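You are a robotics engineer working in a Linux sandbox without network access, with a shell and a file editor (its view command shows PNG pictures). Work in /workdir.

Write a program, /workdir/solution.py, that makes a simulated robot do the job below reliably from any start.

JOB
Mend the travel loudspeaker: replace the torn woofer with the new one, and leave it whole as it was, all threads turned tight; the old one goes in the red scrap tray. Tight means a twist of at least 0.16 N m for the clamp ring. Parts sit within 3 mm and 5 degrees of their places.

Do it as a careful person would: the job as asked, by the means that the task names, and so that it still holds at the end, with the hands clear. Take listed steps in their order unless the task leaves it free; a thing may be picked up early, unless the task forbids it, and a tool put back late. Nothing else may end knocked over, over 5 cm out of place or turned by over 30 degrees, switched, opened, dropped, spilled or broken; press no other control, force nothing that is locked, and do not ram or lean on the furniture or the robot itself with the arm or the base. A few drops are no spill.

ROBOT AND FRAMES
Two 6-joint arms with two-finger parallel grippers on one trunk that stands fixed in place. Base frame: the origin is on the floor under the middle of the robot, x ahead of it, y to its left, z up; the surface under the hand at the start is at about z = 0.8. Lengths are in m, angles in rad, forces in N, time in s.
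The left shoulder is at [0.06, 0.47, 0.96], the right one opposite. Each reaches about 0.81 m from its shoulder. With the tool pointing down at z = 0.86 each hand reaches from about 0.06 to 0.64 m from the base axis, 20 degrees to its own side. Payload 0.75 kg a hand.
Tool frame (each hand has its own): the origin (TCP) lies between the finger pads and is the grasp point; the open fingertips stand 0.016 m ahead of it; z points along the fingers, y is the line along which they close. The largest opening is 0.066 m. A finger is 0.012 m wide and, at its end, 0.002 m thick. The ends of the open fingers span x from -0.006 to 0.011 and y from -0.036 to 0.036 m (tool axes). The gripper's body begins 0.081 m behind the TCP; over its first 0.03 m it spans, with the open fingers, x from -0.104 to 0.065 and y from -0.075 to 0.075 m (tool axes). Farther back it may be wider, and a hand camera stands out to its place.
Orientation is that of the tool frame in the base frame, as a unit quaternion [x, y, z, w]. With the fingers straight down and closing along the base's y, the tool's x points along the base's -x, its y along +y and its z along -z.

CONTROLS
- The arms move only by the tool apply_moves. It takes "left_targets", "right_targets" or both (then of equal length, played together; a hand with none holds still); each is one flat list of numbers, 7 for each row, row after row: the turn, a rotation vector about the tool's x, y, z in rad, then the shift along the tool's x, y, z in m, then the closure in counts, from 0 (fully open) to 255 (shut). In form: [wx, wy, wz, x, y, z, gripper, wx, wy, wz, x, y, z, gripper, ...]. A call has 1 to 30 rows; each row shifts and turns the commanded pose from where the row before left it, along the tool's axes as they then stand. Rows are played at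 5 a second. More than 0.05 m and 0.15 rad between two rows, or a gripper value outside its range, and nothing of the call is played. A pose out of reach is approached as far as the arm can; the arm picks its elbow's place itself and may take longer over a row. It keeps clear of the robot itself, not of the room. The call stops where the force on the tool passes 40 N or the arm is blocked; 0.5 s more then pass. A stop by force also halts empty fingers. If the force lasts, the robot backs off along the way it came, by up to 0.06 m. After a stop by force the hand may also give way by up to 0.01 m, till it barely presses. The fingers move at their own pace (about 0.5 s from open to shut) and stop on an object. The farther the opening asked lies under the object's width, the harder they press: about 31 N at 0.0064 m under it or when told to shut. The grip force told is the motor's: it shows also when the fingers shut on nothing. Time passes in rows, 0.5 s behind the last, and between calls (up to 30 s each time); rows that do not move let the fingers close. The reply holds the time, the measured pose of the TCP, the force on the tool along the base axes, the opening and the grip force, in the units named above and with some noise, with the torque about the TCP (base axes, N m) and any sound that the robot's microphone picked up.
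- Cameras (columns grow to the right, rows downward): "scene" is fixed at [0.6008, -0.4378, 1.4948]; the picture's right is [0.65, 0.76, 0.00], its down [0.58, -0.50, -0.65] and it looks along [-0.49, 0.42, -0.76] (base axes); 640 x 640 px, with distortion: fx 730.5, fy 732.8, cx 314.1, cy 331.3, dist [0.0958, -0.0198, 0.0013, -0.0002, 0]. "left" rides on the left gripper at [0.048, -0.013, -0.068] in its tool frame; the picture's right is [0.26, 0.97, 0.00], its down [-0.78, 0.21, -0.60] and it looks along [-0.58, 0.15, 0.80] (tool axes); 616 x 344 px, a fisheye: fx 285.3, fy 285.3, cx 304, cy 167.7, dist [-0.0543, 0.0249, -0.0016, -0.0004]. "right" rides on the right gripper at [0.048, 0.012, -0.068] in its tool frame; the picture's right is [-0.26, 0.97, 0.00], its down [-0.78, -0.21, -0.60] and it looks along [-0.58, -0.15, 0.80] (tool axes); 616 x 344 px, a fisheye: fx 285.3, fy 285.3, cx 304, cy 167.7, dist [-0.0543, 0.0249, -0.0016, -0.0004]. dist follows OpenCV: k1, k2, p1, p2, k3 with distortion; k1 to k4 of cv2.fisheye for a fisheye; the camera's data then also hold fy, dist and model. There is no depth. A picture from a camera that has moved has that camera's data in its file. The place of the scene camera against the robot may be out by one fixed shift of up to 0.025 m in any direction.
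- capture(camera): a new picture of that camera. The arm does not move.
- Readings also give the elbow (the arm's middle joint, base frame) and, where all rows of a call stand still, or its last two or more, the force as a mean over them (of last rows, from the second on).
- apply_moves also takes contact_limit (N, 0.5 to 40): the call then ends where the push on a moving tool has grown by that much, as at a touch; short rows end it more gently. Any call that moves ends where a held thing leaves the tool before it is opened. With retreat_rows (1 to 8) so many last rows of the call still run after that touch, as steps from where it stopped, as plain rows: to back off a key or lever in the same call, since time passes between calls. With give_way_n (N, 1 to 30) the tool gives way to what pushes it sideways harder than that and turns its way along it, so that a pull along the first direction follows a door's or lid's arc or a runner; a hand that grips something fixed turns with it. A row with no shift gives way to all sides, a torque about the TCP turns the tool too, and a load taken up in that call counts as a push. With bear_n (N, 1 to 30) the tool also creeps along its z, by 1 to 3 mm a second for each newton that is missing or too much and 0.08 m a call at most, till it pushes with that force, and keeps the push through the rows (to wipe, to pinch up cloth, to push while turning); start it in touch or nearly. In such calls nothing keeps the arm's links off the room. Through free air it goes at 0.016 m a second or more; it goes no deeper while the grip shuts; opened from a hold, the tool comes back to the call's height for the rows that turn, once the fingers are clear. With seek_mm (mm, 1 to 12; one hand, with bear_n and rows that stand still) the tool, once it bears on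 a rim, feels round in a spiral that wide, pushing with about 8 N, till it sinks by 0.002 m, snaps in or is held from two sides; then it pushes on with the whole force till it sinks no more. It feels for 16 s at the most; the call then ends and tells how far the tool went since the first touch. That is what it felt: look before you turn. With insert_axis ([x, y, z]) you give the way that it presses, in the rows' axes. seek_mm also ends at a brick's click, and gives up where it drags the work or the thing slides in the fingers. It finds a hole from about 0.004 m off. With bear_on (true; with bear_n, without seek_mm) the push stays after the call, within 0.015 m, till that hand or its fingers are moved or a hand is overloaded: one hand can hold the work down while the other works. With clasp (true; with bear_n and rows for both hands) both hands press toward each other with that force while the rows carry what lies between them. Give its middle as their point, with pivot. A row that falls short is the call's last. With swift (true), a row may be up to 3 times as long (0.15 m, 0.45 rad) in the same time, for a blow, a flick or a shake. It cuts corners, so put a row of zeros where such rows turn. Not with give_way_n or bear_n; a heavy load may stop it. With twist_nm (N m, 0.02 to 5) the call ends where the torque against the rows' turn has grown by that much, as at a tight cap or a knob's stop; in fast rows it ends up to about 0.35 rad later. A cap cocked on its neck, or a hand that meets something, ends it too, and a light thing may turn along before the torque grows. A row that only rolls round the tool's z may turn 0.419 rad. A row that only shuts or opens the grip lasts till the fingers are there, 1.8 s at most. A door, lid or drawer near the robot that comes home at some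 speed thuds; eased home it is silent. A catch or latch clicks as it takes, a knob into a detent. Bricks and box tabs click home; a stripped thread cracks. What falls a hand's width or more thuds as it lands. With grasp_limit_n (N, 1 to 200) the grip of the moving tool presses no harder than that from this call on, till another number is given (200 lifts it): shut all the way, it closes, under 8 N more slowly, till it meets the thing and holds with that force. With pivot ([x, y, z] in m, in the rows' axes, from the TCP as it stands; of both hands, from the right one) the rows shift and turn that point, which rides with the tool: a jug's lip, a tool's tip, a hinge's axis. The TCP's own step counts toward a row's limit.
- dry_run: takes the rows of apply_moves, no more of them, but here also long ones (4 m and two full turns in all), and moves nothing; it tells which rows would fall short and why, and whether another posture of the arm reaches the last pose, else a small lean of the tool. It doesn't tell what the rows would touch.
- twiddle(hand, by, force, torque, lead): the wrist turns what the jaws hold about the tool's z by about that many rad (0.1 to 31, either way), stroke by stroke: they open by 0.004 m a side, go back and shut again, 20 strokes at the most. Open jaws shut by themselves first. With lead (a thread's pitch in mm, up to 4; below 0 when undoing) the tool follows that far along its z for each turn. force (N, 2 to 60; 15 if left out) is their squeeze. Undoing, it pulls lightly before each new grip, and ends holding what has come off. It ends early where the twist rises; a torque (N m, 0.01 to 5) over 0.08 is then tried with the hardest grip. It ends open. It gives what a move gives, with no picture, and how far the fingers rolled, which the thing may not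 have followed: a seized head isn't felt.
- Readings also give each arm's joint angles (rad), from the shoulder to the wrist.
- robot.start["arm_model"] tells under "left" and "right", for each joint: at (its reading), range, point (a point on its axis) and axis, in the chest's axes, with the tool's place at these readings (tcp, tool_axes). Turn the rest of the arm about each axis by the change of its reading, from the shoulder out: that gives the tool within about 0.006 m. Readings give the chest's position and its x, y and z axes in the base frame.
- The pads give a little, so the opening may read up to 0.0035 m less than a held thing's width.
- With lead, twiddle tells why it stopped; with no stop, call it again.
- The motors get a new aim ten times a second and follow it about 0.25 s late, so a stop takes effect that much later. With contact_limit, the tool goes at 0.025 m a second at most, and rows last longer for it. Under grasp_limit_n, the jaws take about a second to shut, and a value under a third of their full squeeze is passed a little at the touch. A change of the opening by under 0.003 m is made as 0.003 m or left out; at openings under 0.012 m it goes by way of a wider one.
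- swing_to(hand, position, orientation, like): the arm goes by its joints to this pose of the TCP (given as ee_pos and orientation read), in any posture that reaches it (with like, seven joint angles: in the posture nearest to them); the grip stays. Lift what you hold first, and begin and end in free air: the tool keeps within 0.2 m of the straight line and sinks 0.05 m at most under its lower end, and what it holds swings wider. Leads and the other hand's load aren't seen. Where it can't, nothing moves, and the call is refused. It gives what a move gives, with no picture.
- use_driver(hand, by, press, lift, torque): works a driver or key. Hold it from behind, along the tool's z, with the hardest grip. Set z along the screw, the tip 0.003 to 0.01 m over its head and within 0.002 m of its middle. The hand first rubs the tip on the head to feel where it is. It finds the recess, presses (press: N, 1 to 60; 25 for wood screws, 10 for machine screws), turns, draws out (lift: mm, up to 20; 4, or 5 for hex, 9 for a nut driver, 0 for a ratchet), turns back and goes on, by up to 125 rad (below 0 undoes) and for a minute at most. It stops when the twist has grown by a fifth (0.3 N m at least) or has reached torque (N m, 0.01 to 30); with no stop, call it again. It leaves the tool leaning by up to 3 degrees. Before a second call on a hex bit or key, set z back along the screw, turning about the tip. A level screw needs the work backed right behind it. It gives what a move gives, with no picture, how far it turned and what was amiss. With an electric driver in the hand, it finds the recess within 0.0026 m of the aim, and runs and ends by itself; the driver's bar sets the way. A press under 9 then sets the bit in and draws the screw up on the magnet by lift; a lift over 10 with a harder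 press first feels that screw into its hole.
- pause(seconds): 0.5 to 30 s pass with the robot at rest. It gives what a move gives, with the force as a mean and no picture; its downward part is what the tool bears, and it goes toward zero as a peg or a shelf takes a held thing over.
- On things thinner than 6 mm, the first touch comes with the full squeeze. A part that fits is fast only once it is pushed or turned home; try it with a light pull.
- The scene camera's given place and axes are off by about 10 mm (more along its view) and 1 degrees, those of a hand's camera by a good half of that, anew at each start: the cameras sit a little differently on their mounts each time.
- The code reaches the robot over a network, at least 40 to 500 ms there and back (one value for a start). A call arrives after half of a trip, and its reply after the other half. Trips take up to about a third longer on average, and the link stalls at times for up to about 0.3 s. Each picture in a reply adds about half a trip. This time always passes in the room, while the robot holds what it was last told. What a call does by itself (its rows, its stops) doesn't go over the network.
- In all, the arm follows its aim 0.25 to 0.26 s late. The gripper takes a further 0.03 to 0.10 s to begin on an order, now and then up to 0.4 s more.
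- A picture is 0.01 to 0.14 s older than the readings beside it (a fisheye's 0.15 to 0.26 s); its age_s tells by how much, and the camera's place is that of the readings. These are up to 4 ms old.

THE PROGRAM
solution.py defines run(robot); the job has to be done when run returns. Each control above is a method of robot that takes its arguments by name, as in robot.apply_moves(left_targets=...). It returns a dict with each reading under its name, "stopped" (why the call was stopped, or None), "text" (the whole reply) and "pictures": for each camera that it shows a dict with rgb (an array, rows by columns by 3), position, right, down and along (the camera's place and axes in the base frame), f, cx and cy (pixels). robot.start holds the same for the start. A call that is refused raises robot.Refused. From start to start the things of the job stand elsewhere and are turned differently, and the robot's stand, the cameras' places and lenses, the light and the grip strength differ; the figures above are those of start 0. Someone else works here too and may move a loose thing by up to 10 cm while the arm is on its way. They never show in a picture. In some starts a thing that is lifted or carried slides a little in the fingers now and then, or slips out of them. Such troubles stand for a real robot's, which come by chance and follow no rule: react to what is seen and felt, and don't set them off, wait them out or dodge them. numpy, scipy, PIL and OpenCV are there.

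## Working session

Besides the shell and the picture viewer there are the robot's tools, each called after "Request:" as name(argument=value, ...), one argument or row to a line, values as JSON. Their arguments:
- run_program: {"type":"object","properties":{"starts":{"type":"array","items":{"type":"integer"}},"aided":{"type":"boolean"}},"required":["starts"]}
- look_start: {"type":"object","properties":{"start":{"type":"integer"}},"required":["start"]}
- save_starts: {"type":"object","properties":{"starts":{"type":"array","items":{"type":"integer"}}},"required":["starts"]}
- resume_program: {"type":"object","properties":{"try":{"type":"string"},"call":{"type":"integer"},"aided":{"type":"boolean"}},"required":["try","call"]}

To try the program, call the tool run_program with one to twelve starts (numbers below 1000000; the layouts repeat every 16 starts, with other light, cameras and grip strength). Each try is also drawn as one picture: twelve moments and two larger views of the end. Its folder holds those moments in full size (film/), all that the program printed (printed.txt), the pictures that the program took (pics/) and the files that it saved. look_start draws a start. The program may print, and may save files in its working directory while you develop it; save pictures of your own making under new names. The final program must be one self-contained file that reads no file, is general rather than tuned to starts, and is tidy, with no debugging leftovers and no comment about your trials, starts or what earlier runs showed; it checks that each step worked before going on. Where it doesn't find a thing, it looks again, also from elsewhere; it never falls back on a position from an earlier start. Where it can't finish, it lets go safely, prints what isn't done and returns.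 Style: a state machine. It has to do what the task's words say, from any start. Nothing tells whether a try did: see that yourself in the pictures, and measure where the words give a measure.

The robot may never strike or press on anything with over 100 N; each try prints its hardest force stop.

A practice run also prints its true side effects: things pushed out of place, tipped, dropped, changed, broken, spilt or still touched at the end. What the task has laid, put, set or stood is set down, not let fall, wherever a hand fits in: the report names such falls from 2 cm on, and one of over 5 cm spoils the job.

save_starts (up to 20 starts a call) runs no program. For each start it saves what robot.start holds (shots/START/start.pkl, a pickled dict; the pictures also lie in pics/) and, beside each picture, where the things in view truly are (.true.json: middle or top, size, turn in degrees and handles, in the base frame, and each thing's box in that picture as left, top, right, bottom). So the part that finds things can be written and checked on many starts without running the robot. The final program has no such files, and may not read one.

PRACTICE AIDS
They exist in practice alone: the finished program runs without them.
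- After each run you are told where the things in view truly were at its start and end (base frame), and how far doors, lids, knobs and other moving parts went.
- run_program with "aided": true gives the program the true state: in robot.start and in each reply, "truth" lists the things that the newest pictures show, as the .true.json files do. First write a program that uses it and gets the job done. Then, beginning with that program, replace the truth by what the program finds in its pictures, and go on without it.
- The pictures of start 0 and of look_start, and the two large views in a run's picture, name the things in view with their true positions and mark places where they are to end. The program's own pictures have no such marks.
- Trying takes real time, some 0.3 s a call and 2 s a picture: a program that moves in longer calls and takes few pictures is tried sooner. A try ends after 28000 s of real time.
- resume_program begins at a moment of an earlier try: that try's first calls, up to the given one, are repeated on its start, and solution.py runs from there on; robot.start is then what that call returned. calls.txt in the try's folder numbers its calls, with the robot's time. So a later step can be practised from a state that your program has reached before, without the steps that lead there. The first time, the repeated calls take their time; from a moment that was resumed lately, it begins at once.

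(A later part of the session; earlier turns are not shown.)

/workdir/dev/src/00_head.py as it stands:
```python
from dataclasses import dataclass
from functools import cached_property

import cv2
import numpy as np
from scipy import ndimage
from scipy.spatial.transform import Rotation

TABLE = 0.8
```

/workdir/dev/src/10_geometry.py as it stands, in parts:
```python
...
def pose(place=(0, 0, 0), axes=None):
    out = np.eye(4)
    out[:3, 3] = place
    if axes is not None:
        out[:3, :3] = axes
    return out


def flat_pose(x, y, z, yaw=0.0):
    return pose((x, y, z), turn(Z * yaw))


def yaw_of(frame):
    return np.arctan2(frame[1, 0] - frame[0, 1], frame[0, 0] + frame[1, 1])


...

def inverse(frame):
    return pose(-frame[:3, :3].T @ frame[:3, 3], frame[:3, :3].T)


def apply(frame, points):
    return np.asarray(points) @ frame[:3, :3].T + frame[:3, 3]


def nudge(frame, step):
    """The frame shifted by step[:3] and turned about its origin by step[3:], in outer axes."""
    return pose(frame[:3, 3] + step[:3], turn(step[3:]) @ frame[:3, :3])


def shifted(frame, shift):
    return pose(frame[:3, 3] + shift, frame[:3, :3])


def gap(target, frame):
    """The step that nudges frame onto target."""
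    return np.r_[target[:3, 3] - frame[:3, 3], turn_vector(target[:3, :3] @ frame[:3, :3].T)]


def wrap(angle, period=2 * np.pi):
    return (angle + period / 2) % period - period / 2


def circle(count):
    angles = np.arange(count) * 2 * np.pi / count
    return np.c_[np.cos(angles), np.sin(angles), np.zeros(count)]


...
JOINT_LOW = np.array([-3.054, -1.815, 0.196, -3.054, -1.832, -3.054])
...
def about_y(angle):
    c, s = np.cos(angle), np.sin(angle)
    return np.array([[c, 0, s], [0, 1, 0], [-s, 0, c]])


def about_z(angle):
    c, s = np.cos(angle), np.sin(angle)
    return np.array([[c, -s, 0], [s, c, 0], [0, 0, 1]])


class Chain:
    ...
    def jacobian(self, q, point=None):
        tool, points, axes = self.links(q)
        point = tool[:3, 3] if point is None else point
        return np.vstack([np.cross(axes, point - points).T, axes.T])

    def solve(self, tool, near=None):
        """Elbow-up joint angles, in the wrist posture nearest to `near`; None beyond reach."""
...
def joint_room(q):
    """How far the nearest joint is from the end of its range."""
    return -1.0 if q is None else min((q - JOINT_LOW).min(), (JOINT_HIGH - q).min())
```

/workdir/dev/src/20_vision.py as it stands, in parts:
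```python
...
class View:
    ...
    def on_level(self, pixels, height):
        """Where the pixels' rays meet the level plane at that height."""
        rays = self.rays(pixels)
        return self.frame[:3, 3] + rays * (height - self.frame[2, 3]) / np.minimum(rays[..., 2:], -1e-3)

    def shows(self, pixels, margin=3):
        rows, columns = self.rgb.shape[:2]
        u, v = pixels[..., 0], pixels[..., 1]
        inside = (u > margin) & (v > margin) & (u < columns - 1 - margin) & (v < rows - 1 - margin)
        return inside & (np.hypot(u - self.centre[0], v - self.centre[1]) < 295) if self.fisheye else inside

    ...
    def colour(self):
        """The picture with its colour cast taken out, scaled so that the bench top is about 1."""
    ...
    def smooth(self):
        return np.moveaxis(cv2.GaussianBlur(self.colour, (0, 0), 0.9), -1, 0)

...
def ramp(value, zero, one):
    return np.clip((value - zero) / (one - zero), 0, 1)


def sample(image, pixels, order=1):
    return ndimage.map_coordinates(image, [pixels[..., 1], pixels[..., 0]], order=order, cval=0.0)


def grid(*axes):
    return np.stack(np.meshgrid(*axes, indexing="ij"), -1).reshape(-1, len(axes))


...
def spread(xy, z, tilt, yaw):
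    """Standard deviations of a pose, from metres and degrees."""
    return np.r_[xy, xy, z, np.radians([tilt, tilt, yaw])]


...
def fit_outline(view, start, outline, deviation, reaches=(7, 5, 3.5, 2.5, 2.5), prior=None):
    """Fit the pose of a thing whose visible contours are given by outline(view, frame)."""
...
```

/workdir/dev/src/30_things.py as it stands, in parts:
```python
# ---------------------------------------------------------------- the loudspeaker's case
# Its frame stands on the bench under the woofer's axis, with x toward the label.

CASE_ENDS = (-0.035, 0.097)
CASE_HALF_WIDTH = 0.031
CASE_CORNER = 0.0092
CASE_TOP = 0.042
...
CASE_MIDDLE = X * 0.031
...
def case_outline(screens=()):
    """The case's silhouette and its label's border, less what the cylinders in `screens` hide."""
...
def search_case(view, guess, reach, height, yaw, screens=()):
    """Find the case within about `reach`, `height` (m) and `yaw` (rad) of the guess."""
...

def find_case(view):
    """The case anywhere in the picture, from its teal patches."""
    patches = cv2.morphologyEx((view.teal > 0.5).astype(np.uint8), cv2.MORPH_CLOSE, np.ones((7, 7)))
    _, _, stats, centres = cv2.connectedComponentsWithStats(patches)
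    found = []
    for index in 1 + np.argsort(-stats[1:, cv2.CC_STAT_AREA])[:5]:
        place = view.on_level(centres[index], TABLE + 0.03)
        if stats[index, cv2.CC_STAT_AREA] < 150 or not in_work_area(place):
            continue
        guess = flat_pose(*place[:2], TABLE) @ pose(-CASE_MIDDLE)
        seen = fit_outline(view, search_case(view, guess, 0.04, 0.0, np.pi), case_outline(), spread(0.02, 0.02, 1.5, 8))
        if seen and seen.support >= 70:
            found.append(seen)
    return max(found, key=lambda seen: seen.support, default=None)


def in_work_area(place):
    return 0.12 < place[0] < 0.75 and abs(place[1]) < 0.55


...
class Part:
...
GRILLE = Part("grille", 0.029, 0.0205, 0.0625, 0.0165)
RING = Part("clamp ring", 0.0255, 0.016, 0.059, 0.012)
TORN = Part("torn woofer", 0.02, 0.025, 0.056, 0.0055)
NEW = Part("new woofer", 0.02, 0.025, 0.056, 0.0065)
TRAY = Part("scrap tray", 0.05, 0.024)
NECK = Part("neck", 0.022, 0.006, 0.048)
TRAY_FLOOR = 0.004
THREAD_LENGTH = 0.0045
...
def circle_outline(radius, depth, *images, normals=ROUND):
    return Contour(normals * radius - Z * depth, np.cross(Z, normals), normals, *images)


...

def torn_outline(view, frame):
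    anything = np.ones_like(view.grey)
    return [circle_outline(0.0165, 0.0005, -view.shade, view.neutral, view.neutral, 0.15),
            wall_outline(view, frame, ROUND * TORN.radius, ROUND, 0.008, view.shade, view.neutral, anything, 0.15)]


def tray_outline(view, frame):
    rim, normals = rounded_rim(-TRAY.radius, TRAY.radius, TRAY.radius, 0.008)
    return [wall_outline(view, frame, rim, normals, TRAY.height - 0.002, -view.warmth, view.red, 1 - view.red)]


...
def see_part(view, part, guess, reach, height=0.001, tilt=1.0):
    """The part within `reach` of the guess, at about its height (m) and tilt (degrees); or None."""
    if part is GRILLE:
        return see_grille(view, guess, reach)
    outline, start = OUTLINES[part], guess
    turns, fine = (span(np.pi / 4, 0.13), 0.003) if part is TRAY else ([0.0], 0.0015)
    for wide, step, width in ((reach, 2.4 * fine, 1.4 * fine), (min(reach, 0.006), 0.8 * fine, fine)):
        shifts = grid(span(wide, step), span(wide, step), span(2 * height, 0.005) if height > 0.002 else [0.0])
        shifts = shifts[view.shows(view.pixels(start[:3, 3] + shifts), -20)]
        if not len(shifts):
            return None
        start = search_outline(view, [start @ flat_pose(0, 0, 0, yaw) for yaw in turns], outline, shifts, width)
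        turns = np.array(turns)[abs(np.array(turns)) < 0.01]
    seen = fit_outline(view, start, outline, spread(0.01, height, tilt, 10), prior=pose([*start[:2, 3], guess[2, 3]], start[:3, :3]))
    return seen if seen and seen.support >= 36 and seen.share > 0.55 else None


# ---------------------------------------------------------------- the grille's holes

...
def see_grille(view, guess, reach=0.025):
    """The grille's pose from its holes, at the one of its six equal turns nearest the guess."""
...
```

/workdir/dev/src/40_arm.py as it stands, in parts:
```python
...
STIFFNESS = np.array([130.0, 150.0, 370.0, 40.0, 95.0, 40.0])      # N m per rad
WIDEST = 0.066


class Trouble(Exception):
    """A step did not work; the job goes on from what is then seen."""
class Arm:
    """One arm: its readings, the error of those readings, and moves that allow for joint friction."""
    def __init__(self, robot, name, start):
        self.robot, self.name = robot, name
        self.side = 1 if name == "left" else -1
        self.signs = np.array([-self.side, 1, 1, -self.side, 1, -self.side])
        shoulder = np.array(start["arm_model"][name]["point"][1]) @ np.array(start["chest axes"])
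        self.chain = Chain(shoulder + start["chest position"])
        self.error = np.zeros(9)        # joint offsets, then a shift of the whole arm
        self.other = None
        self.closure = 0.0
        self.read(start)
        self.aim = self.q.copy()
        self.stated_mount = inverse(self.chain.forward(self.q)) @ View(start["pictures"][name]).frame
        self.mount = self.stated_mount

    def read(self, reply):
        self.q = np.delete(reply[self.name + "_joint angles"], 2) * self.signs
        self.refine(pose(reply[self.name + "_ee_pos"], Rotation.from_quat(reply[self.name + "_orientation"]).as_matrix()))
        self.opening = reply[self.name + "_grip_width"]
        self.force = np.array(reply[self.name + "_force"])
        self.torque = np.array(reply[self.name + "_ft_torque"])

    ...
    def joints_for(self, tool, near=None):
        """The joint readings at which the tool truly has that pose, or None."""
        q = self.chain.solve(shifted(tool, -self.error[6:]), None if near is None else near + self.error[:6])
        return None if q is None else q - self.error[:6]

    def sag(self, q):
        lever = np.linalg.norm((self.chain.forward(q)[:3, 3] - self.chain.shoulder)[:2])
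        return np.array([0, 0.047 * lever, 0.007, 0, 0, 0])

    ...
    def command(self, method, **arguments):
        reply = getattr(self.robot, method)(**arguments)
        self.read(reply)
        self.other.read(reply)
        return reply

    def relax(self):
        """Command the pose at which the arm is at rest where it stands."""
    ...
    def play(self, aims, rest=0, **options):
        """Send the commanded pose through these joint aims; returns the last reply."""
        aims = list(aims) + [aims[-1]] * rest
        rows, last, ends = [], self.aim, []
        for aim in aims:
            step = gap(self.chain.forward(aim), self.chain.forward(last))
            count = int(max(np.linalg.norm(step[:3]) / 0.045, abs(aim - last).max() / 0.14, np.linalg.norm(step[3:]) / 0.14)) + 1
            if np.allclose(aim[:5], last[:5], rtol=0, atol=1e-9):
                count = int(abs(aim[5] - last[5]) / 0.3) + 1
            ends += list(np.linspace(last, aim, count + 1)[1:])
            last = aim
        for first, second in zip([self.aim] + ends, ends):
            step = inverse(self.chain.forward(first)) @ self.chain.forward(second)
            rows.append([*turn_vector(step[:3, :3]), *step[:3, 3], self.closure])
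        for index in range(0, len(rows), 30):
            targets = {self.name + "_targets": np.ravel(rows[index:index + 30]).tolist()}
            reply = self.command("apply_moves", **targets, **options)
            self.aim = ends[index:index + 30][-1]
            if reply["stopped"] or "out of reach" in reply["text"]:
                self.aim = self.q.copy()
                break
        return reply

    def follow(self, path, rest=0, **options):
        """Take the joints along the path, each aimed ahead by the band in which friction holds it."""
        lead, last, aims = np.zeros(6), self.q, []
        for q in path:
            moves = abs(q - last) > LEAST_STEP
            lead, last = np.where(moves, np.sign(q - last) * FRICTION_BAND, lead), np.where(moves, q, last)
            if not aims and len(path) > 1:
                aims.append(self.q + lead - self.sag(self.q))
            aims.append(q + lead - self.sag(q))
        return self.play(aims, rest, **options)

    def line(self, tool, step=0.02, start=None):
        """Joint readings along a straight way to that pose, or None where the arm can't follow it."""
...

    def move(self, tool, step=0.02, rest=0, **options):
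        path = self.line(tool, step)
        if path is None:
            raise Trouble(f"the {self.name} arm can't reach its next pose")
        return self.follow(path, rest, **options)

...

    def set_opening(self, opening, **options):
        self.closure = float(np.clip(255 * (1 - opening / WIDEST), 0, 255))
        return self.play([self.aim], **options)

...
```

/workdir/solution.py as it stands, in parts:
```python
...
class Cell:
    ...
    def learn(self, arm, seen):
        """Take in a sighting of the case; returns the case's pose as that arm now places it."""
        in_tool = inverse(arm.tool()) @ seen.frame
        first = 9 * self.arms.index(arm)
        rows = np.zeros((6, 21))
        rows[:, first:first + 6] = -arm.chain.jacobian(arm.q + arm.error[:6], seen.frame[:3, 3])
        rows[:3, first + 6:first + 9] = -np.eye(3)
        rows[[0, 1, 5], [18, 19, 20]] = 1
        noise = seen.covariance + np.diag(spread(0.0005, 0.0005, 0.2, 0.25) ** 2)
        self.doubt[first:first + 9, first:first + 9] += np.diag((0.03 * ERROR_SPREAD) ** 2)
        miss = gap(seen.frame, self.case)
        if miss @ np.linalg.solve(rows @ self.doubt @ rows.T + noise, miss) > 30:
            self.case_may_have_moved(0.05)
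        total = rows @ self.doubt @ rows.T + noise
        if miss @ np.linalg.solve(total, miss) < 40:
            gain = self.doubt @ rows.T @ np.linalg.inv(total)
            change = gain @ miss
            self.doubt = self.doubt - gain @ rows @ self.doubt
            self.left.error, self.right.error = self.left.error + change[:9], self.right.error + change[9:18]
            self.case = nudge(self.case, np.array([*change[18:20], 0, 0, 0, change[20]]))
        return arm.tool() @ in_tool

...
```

```bash
cd /workdir; cp -r dev/src dev/src_v1
python3 - <<'E'
p='dev/src/00_head.py';s=open(p).read()
s=s.replace("from dataclasses import dataclass\n",'''"""Replaces the woofer of a travel loudspeaker, as a state machine (see Repair, at the end).

The arms' readings are off by millimetres and degrees, so every step is aimed by the hand cameras:
the speaker's case serves as the landmark from which the errors of the readings are learned.
"""
from collections import Counter
from dataclasses import dataclass
from enum import Enum
''')
open(p,'w').write(s)

p='dev/src/10_geometry.py';s=open(p).read()
s=s.replace('''def inverse(frame):''','''def levelled(frame):
    return flat_pose(*frame[:3, 3], yaw_of(frame))


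def placed(point, axes, local):
    """The frame with these axes whose own point `local` lies at `point`."""
    return pose(point - axes @ local, axes)


def inverse(frame):''')
s=s.replace('''def wrap(angle''','''def apart(first, second):
    """The distance between two places as seen from above."""
    return np.linalg.norm((np.asarray(first)[..., :2] - np.asarray(second)[..., :2]), axis=-1)


def wrap(angle''')
open(p,'w').write(s)

p='dev/src/30_things.py';s=open(p).read()
a=s.index('def torn_outline');b=s.index('def tray_outline')
s=s[:a]+'''def torn_outline(view, frame):
    return [circle_outline(0.0168, 0.0005, -view.shade, view.neutral, ramp(view.grey, 0.36, 0.26), 0.15)]


'''+s[b:]
a=s.index('    seen = fit_outline(view, start, outline, spread(0.01, height');b=s.index('# ---------------------------------------------------------------- the grille\'s holes')
s=s[:a]+'''    best = None
    for shift in np.r_[[0 * X], circle(4) * 0.003]:
        frame = shifted(start, shift)
        seen = fit_outline(view, frame, outline, spread(0.01, height, tilt, 10), prior=pose([*frame[:2, 3], guess[2, 3]], frame[:3, :3]))
        if seen and (not best or seen.support > best.support):
            best = seen
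        if best and best.share > 0.8:
            break
    return best if best and best.support >= 36 and best.share > 0.55 else None


def spot_part(view, part, height):
    """Sightings of the part anywhere in the picture, standing upright with its top at that height."""
    if part is GRILLE:
        blue = view.colour[..., 2]
        marks = cv2.blur(cv2.morphologyEx(blue, cv2.MORPH_BLACKHAT, np.ones((7, 7))) * view.neutral, (15, 15)) > 0.07
    elif part is TORN:
        marks = cv2.morphologyEx(view.grey, cv2.MORPH_BLACKHAT, np.ones((81, 81))) * view.neutral > 0.3
    else:
        marks = {RING: view.orange, NEW: view.yellow, TRAY: view.red}[part] > 0.5
    _, _, stats, centres = cv2.connectedComponentsWithStats(marks.astype(np.uint8))
    found = []
    for index in 1 + np.argsort(-stats[1:, cv2.CC_STAT_AREA])[:12]:
        place = view.on_level(centres[index], height)
        size = (part.radius * view.focal[0] / np.linalg.norm(place - view.frame[:3, 3])) ** 2 * np.pi
        if in_work_area(place) and 0.12 < stats[index, cv2.CC_STAT_AREA] / size < 3:
            found.append(see_part(view, part, pose(place), 0.8 * part.radius))
    return sorted(filter(None, found), key=lambda seen: -seen.support)


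'''+s[b:]
s=s.replace('NECK = Part("neck", 0.022, 0.006, 0.048)','NECK = Part("neck", 0.022, 0.006, 0.048, 0.0045)')
open(p,'w').write(s)

p='dev/src/40_arm.py';s=open(p).read()
s=s.replace('''WIDEST = 0.066
''','''WRIST_ROLL = np.eye(6)[5]
WIDEST = 0.066
''')
s=s.replace('''        self.closure = 0.0
''','''        self.closure = 0.0
        self.heard = ""
''')
s=s.replace('''        self.other.read(reply)
''','''        self.other.read(reply)
        self.heard += str(reply.get("heard") or "")
''')
s=s.replace('''        """Send the commanded pose through these joint aims; returns the last reply."""''','''        """Send the commanded pose through these joint aims; tells whether the twist limit ended the move."""''')
s=s.replace('''            if reply["stopped"] or "out of reach" in reply["text"]:
                self.aim = self.q.copy()
                break
        return reply
''','''            if reply["stopped"] or "out of reach" in reply["text"]:
                self.relax()
                if "torque" in (reply["stopped"] or ""):
                    return True
                raise Trouble(f"the {self.name} arm was stopped: {reply['stopped'] or 'out of reach'}")
        return False
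''')
s=s.replace('''    def follow(self, path, rest=0, **options):''','''    def follow(self, path, rest=0):''').replace('''        return self.play(aims, rest, **options)

    def line''','''        self.play(aims, rest)

    def line''')
s=s.replace('''    def move(self, tool, step=0.02, rest=0, **options):''','''    def move(self, tool, step=0.02, rest=0):''').replace("        return self.follow(path, rest, **options)","        self.follow(path, rest)")
a=s.index('    def set_opening')
s=s[:a]+'''    def set_opening(self, opening, force=200):
        self.closure = float(np.clip(255 * (1 - opening / WIDEST), 0, 255))
        self.play([self.aim], grasp_limit_n=force)

    def grip(self):
        """Shut the fingers softly, so that they centre what they meet, and then firmly."""
        self.set_opening(0.0, force=4)
        self.play([self.aim], rest=1, grasp_limit_n=200)

    def release(self):
        self.push(0 * Z)
        self.set_opening(WIDEST)

    def holds(self, part):
        return self.closure > 0 and abs(self.opening + 0.0015 - 2 * part.radius) < 0.003

    def push(self, force, point=None, rest=1):
        """Make the tool, which something holds where it is, push with that force."""
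        load = self.chain.jacobian(self.q + self.error[:6], point)[:3].T @ force / STIFFNESS
        self.play([self.q - self.sag(self.q) + load], rest)

    def roll_to(self, angle):
        self.play([self.aim + WRIST_ROLL * (angle - self.q[5])], rest=1)

    def screw(self, centre, angle, step=0.13, **options):
        """Turn the hand clockwise about the upright through `centre`, keeping up its push."""
        tool, q, aims = self.tool(), self.q, []
        for turned in np.linspace(0, angle, int(abs(angle) / step) + 2)[1:]:
            q = self.joints_for(pose(centre) @ flat_pose(0, 0, 0, -turned) @ pose(-centre) @ tool, q)
            if joint_room(q) < 0.02:
                raise Trouble(f"the {self.name} arm can't follow the turn")
            aims.append(self.aim + q - self.q)
        return self.play(aims, rest=1, **options)
'''
open(p,'w').write(s)
E
cat > dev/src/45_space.py <<'E'


# ---------------------------------------------------------------- room for the hands

TIP = np.array([0.0037, 0.0, 0.016])
TIP_CORNERS = np.array([[-0.001, 0.0, 0.016], [0.0085, 0.0, 0.016]])
HEADINGS = np.radians(np.arange(0, 360, 15))


@dataclass
class Solid:
    """An upright block with rounded corners."""
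    owner: object
    frame: np.ndarray
    half: tuple
    corner: float
    top: float

    def distance(self, points):
        """How far the points are from its outline, as seen from above."""
        local = apply(inverse(self.frame), points)[..., :2]
        return np.linalg.norm(np.maximum(abs(local) - self.half, 0), axis=-1) - self.corner


def hand_balls(opening, camera):
    """Balls (x, y, z, radius) that cover the hand, in the tool frame; the four near the fingertips come last."""
    half = opening / 2
    body = [(0, -0.05, -0.105, 0.032), (0, 0, -0.105, 0.036), (0, 0.05, -0.105, 0.032), (0, 0, -0.155, 0.04),
            (0, 0, -0.205, 0.042), (-0.075, 0, -0.12, 0.038), (camera[0] + 0.006, camera[1], camera[2] - 0.008, 0.018)]
    finger = [(0.002, 0.016, -0.058, 0.027), (0.002, 0.009, -0.027, 0.016), (0.003, 0.004, -0.006, 0.009),
              (0.0037, 0.001, 0.011, 0.005)]
    return np.array(body + [(x, side * (half + y), z, r) for x, y, z, r in finger for side in (-1, 1)])


def arm_balls(arm, q, opening):
    tool, points, _ = arm.chain.links(q + arm.error[:6])
    balls = hand_balls(opening, arm.mount[:3, 3])
    links = np.r_[np.linspace(points[1], points[2], 5), np.linspace(points[2], points[3], 6)[1:-1]]
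    centres = np.r_[links, apply(tool, balls[:, :3])] + arm.error[6:]
    return np.c_[centres, np.r_[np.full(len(links), 0.045), balls[:, 3]]]


def ball_gap(first, second):
    """The least gap between two sets of balls; either may be a stack of sets."""
    offsets = first[..., :, None, :] - second[..., None, :, :]
    radii = first[..., :, None, 3] + second[..., None, :, 3]
    return (np.linalg.norm(offsets[..., :3], axis=-1) - radii).min((-1, -2))


def solid_gap(balls, solids):
    gaps = [np.hypot(np.maximum(solid.distance(balls[:, :3]), 0), np.maximum(balls[:, 2] - solid.top, 0)) for solid in solids]
    return (np.min(gaps, axis=0) - balls[:, 3]).min()


def lift_needed(balls, solids, floor, margin):
    """How far the balls must rise to be above the floor, and clear of the solids by the margin."""
    lift = floor + balls[:, 3] - balls[:, 2]
    for solid in solids:
        overlap = (balls[:, 3] + margin) ** 2 - np.maximum(solid.distance(balls[:, :3]), 0) ** 2
        lift = np.maximum(lift, np.where(overlap > 0, solid.top + np.sqrt(abs(overlap)) - balls[:, 2], 0))
    return max(lift.max(), 0.0)


def hand_axes(heading, lean):
    """Fingers down and closing level, their tips leaning toward the heading."""
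    return about_z(heading) @ about_y(np.pi - lean)


def heading_of(tool):
    return np.arctan2(-tool[0, 1], tool[1, 1])


def lowest_corner(axes):
    return TIP_CORNERS[(TIP_CORNERS @ axes[2]).argmin()]


def grasp_pose(part, top, axes, across=0.003):
    """The tool's pose when it holds the part whose top is at `top`, `across` along the pads' width."""
    pad = np.array([across, 0.0, TIP[2] - part.grip / 2])
    return placed(top - Z * (part.grip + (lowest_corner(axes) - pad) @ axes[2]), axes, pad)


def posture_ok(q, margin=0.1):
    return joint_room(q) > margin and q[2] > JOINT_LOW[2] + 0.3 and q[4] > 0.3 and abs(q[3]) < 1.5
E
cat > dev/src/50_cell.py <<'E'


# ---------------------------------------------------------------- what is known of the arms and the bench

ERROR_SPREAD = np.r_[np.radians([2.5, 1.0, 1.5, 3.5, 3.5, 3.0]), 0.004, 0.004, 0.003]
ROBOT_BASE = Solid(None, pose(), (0.2, 0.65), 0.0, TABLE + 0.035)
MAP_STEP = 0.004
MAP_AXES = (np.arange(0.16, 0.72, MAP_STEP), np.arange(-0.52, 0.52, MAP_STEP), [TABLE])
MAP = grid(*MAP_AXES)


class Place(Enum):
    CASE = "in the speaker"
    BENCH = "on the bench"
    TRAY = "in the tray"
    HAND = "in a hand"
    UNKNOWN = "out of sight"


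class Cell:
    """Where the things are, and one Kalman filter over both arms' reading errors and the case's place."""

    def __init__(self, robot):
        self.robot = robot
        self.left, self.right = self.arms = [Arm(robot, name, robot.start) for name in ("left", "right")]
        self.left.other, self.right.other = self.right, self.left
        self.case = None
        self.doubt = np.diag(np.r_[ERROR_SPREAD, ERROR_SPREAD, 0.02, 0.02, 0.05] ** 2)
        self.where = {GRILLE: Place.CASE, RING: Place.CASE, TORN: Place.CASE, NEW: Place.UNKNOWN, TRAY: Place.UNKNOWN}
        self.frames = {}
        self.bare = np.zeros(len(MAP), bool)

    def case_may_have_moved(self, distance):
        self.doubt[18:, 18:] += np.diag([distance, distance, distance * 8]) ** 2

    def learn(self, arm, seen):
        """Take in a sighting of the case; returns the case's pose as that arm now places it."""
        in_tool = inverse(arm.tool()) @ seen.frame
        first = 9 * self.arms.index(arm)
        rows = np.zeros((6, 21))
        rows[:, first:first + 6] = -arm.chain.jacobian(arm.q + arm.error[:6], seen.frame[:3, 3])
        rows[:3, first + 6:first + 9] = -np.eye(3)
        rows[[0, 1, 5], [18, 19, 20]] = 1
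        noise = seen.covariance + np.diag(spread(0.0005, 0.0005, 0.2, 0.25) ** 2)
        self.doubt[first:first + 9, first:first + 9] += np.diag((0.03 * ERROR_SPREAD) ** 2)
        miss = gap(seen.frame, self.case)
        if miss @ np.linalg.solve(rows @ self.doubt @ rows.T + noise, miss) > 30:
            self.case_may_have_moved(0.1)
        total = rows @ self.doubt @ rows.T + noise
        if miss @ np.linalg.solve(total, miss) < 40:
            gain = self.doubt @ rows.T @ np.linalg.inv(total)
            change = gain @ miss
            self.doubt = self.doubt - gain @ rows @ self.doubt
            self.left.error, self.right.error = self.left.error + change[:9], self.right.error + change[9:18]
            self.case = nudge(self.case, np.array([*change[18:20], 0, 0, 0, change[20]]))
        return arm.tool() @ in_tool

    def measure_case(self, view, reach, screens=()):
        """The best sighting of the case within about `reach` of its known place, else anywhere in the view."""
        outline = case_outline(screens)
        searched = search_case(view, self.case, reach, min(reach, 0.024), 8 * reach, screens)
        fits = [fit_outline(view, self.case, outline, spread(0.004, 0.003, 1.0, 3)),
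                fit_outline(view, searched, outline, spread(0.01, 0.25 * reach, 90 * reach, 6))]
        if not any(fit and fit.share > 0.55 for fit in fits):
            fits.append(find_case(view, screens))
        seen = max(filter(None, fits), key=lambda fit: fit.support, default=None)
        if not seen or seen.support < 45 or seen.share < 0.35:
            return None
        grille = see_grille(view, seen.frame @ pose(Z * GRILLE.seat), 0.012) if self.grille_seated() else None
        if grille:
            foot = grille.frame @ pose(-Z * GRILLE.seat)
            foot = foot @ flat_pose(0, 0, 0, yaw_of(inverse(foot) @ seen.frame))
            tilt = np.degrees(np.sqrt(grille.covariance[3, 3] + grille.covariance[4, 4]))
            firm = fit_outline(view, foot, outline, spread(0.0003, 0.0003, tilt, 3), (3.5, 2.5))
            if firm and firm.support > 0.8 * seen.support:
                return firm
        return seen

    def sight_case(self, arm, view, reach=0.012, screens=()):
        """Measure the case in this view, whose pose is brought up to date; returns the case's pose, or None."""
        seen = self.measure_case(view, reach, screens)
        if seen is None:
            return None
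        case = self.learn(arm, seen)
        view.frame = arm.tool() @ arm.mount
        return case

    def grille_seated(self):
        return self.where[GRILLE] is Place.CASE and self.where[TORN] is Place.CASE

    def outermost(self):
        """The part that covers the others in the case."""
        return next((part for part in (GRILLE, RING, TORN, NEW) if self.where[part] is Place.CASE), NECK)

    def frame_of(self, part):
        in_case = part is NECK or self.where[part] is Place.CASE
        return self.case @ pose(Z * part.seat) if in_case else self.frames[part]

    def note(self, part, frame):
        """Keep in mind that the part stands there, on the bench or in the tray."""
        in_tray = part is not TRAY and self.in_tray(frame[:3, 3])
        self.where[part] = Place.TRAY if in_tray else Place.BENCH
        self.frames[part] = flat_pose(*frame[:2, 3], TABLE + part.height + TRAY_FLOOR * in_tray, yaw_of(frame))

    def in_tray(self, point):
        return TRAY in self.frames and abs(apply(inverse(self.frames[TRAY]), point)[:2]).max() < TRAY.radius

    def solids(self, without=()):
        found = [ROBOT_BASE]
        if self.case is not None:
            outer = self.outermost()
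            half = (np.diff(CASE_ENDS)[0] / 2 - CASE_CORNER, CASE_HALF_WIDTH - CASE_CORNER)
            found += [Solid(Place.CASE, self.case @ pose(CASE_MIDDLE), half, CASE_CORNER, TABLE + CASE_TOP + 0.002),
                      Solid(Place.CASE, self.case, (0, 0), outer.radius, TABLE + outer.seat + THREAD_LENGTH * (outer is RING))]
        for part, frame in self.frames.items():
            if part is TRAY:
                found += [Solid(TRAY, frame @ flat_pose(0, 0, 0, side) @ pose(X * 0.048), (0, 0.048), 0.002, frame[2, 3])
                          for side in np.arange(4) * np.pi / 2]
            elif self.where[part] in (Place.BENCH, Place.TRAY):
                found.append(Solid(part, frame, (0, 0), part.radius, frame[2, 3]))
        return [solid for solid in found if solid.owner not in without]

    def map_bench(self, view):
        """Mark as bare bench what looks bright and colourless in this view."""
        pixels = view.pixels(MAP)
        sight = MAP - view.frame[:3, 3]
        near = view.shows(pixels) & (np.linalg.norm(sight, axis=1) < 3 * view.frame[2, 3] - 3 * TABLE)
        self.bare |= near & (sample(view.smooth.min(0) * view.neutral, pixels) > 0.72)

    def bare_radius(self, bare):
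        """For each place of the map, how far the bench is bare all round it."""
        bare = ndimage.binary_closing(bare.reshape(len(MAP_AXES[0]), -1))
        return ndimage.distance_transform_edt(bare).ravel() * MAP_STEP

    def free_spots(self, part, arms):
        """Places where the part can be set down for these arms, the handiest first."""
        room = np.min([solid.distance(MAP) for solid in self.solids([part])], axis=0) - part.radius
        bare = self.bare_radius(self.bare) - part.radius
        cost = apart(MAP, self.case[:3, 3]) + 3 * np.maximum(0.035 - room, 0) + 3 * np.maximum(0.02 - bare, 0)
        for arm in arms:
            cost += 2 * np.maximum(apart(MAP, arm.chain.shoulder) - 0.52, 0)
        cost[(room < 0.015) | (bare < 0.004)] = np.inf
        while np.isfinite(cost.min()):
            spot = MAP[cost.argmin()]
            cost[apart(MAP, spot) < 0.02] = np.inf
            if not self.in_tray(spot):
                yield spot
E
python3 - <<'E'
p='/workdir/dev/src/30_things.py';s=open(p).read()
s=s.replace("def find_case(view):","def find_case(view, screens=()):")
s=s.replace("seen = fit_outline(view, search_case(view, guess, 0.04, 0.0, np.pi), case_outline(), spread(0.02, 0.02, 1.5, 8))","start = search_case(view, guess, 0.04, 0.0, np.pi, screens)\n        seen = fit_outline(view, start, case_outline(screens), spread(0.02, 0.02, 1.5, 8))")
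open(p,'w').write(s)
E
```

```text
(no output)
```

```bash
cd /workdir; ls dev dev/src dev/src_v1; wc -l dev/src/* dev/src_v1/*
```

```text
dev:
brief.sh
build.sh
cam.py
casefit.py
cycles.py
e1.py
e10.py
e11.py
e12.py
e13.py
e14.py
e15.py
e16.py
e17.py
e18.py
e19.py
e2.py
e20.py
e21.py
e22.py
e23.py
e24.py
e25.py
e26.py
e3.py
e4.py
e5.py
e6.py
e7.py
e8.py
e9.py
exp_common.py
finger.pkl
fingerba.py
footer.py
handeye.py
jointfit.py
lab.py
lib0.py
mont.py
rb.sh
ring_common.py
show.sh
src
src_v1

dev/src:
00_head.py
10_geometry.py
20_vision.py
30_things.py
40_arm.py
45_space.py
50_cell.py

dev/src_v1:
00_head.py
10_geometry.py
20_vision.py
30_things.py
40_arm.py
45_space.py
50_cell.py
   16 dev/src/00_head.py
  152 dev/src/10_geometry.py
  275 dev/src/20_vision.py
  272 dev/src/30_things.py
  201 dev/src/40_arm.py
   84 dev/src/45_space.py
  147 dev/src/50_cell.py
    9 dev/src_v1/00_head.py
  138 dev/src_v1/10_geometry.py
  275 dev/src_v1/20_vision.py
  247 dev/src_v1/30_things.py
  170 dev/src_v1/40_arm.py
   42 dev/src_v1/45_space.py
  138 dev/src_v1/50_cell.py
 2166 total
```

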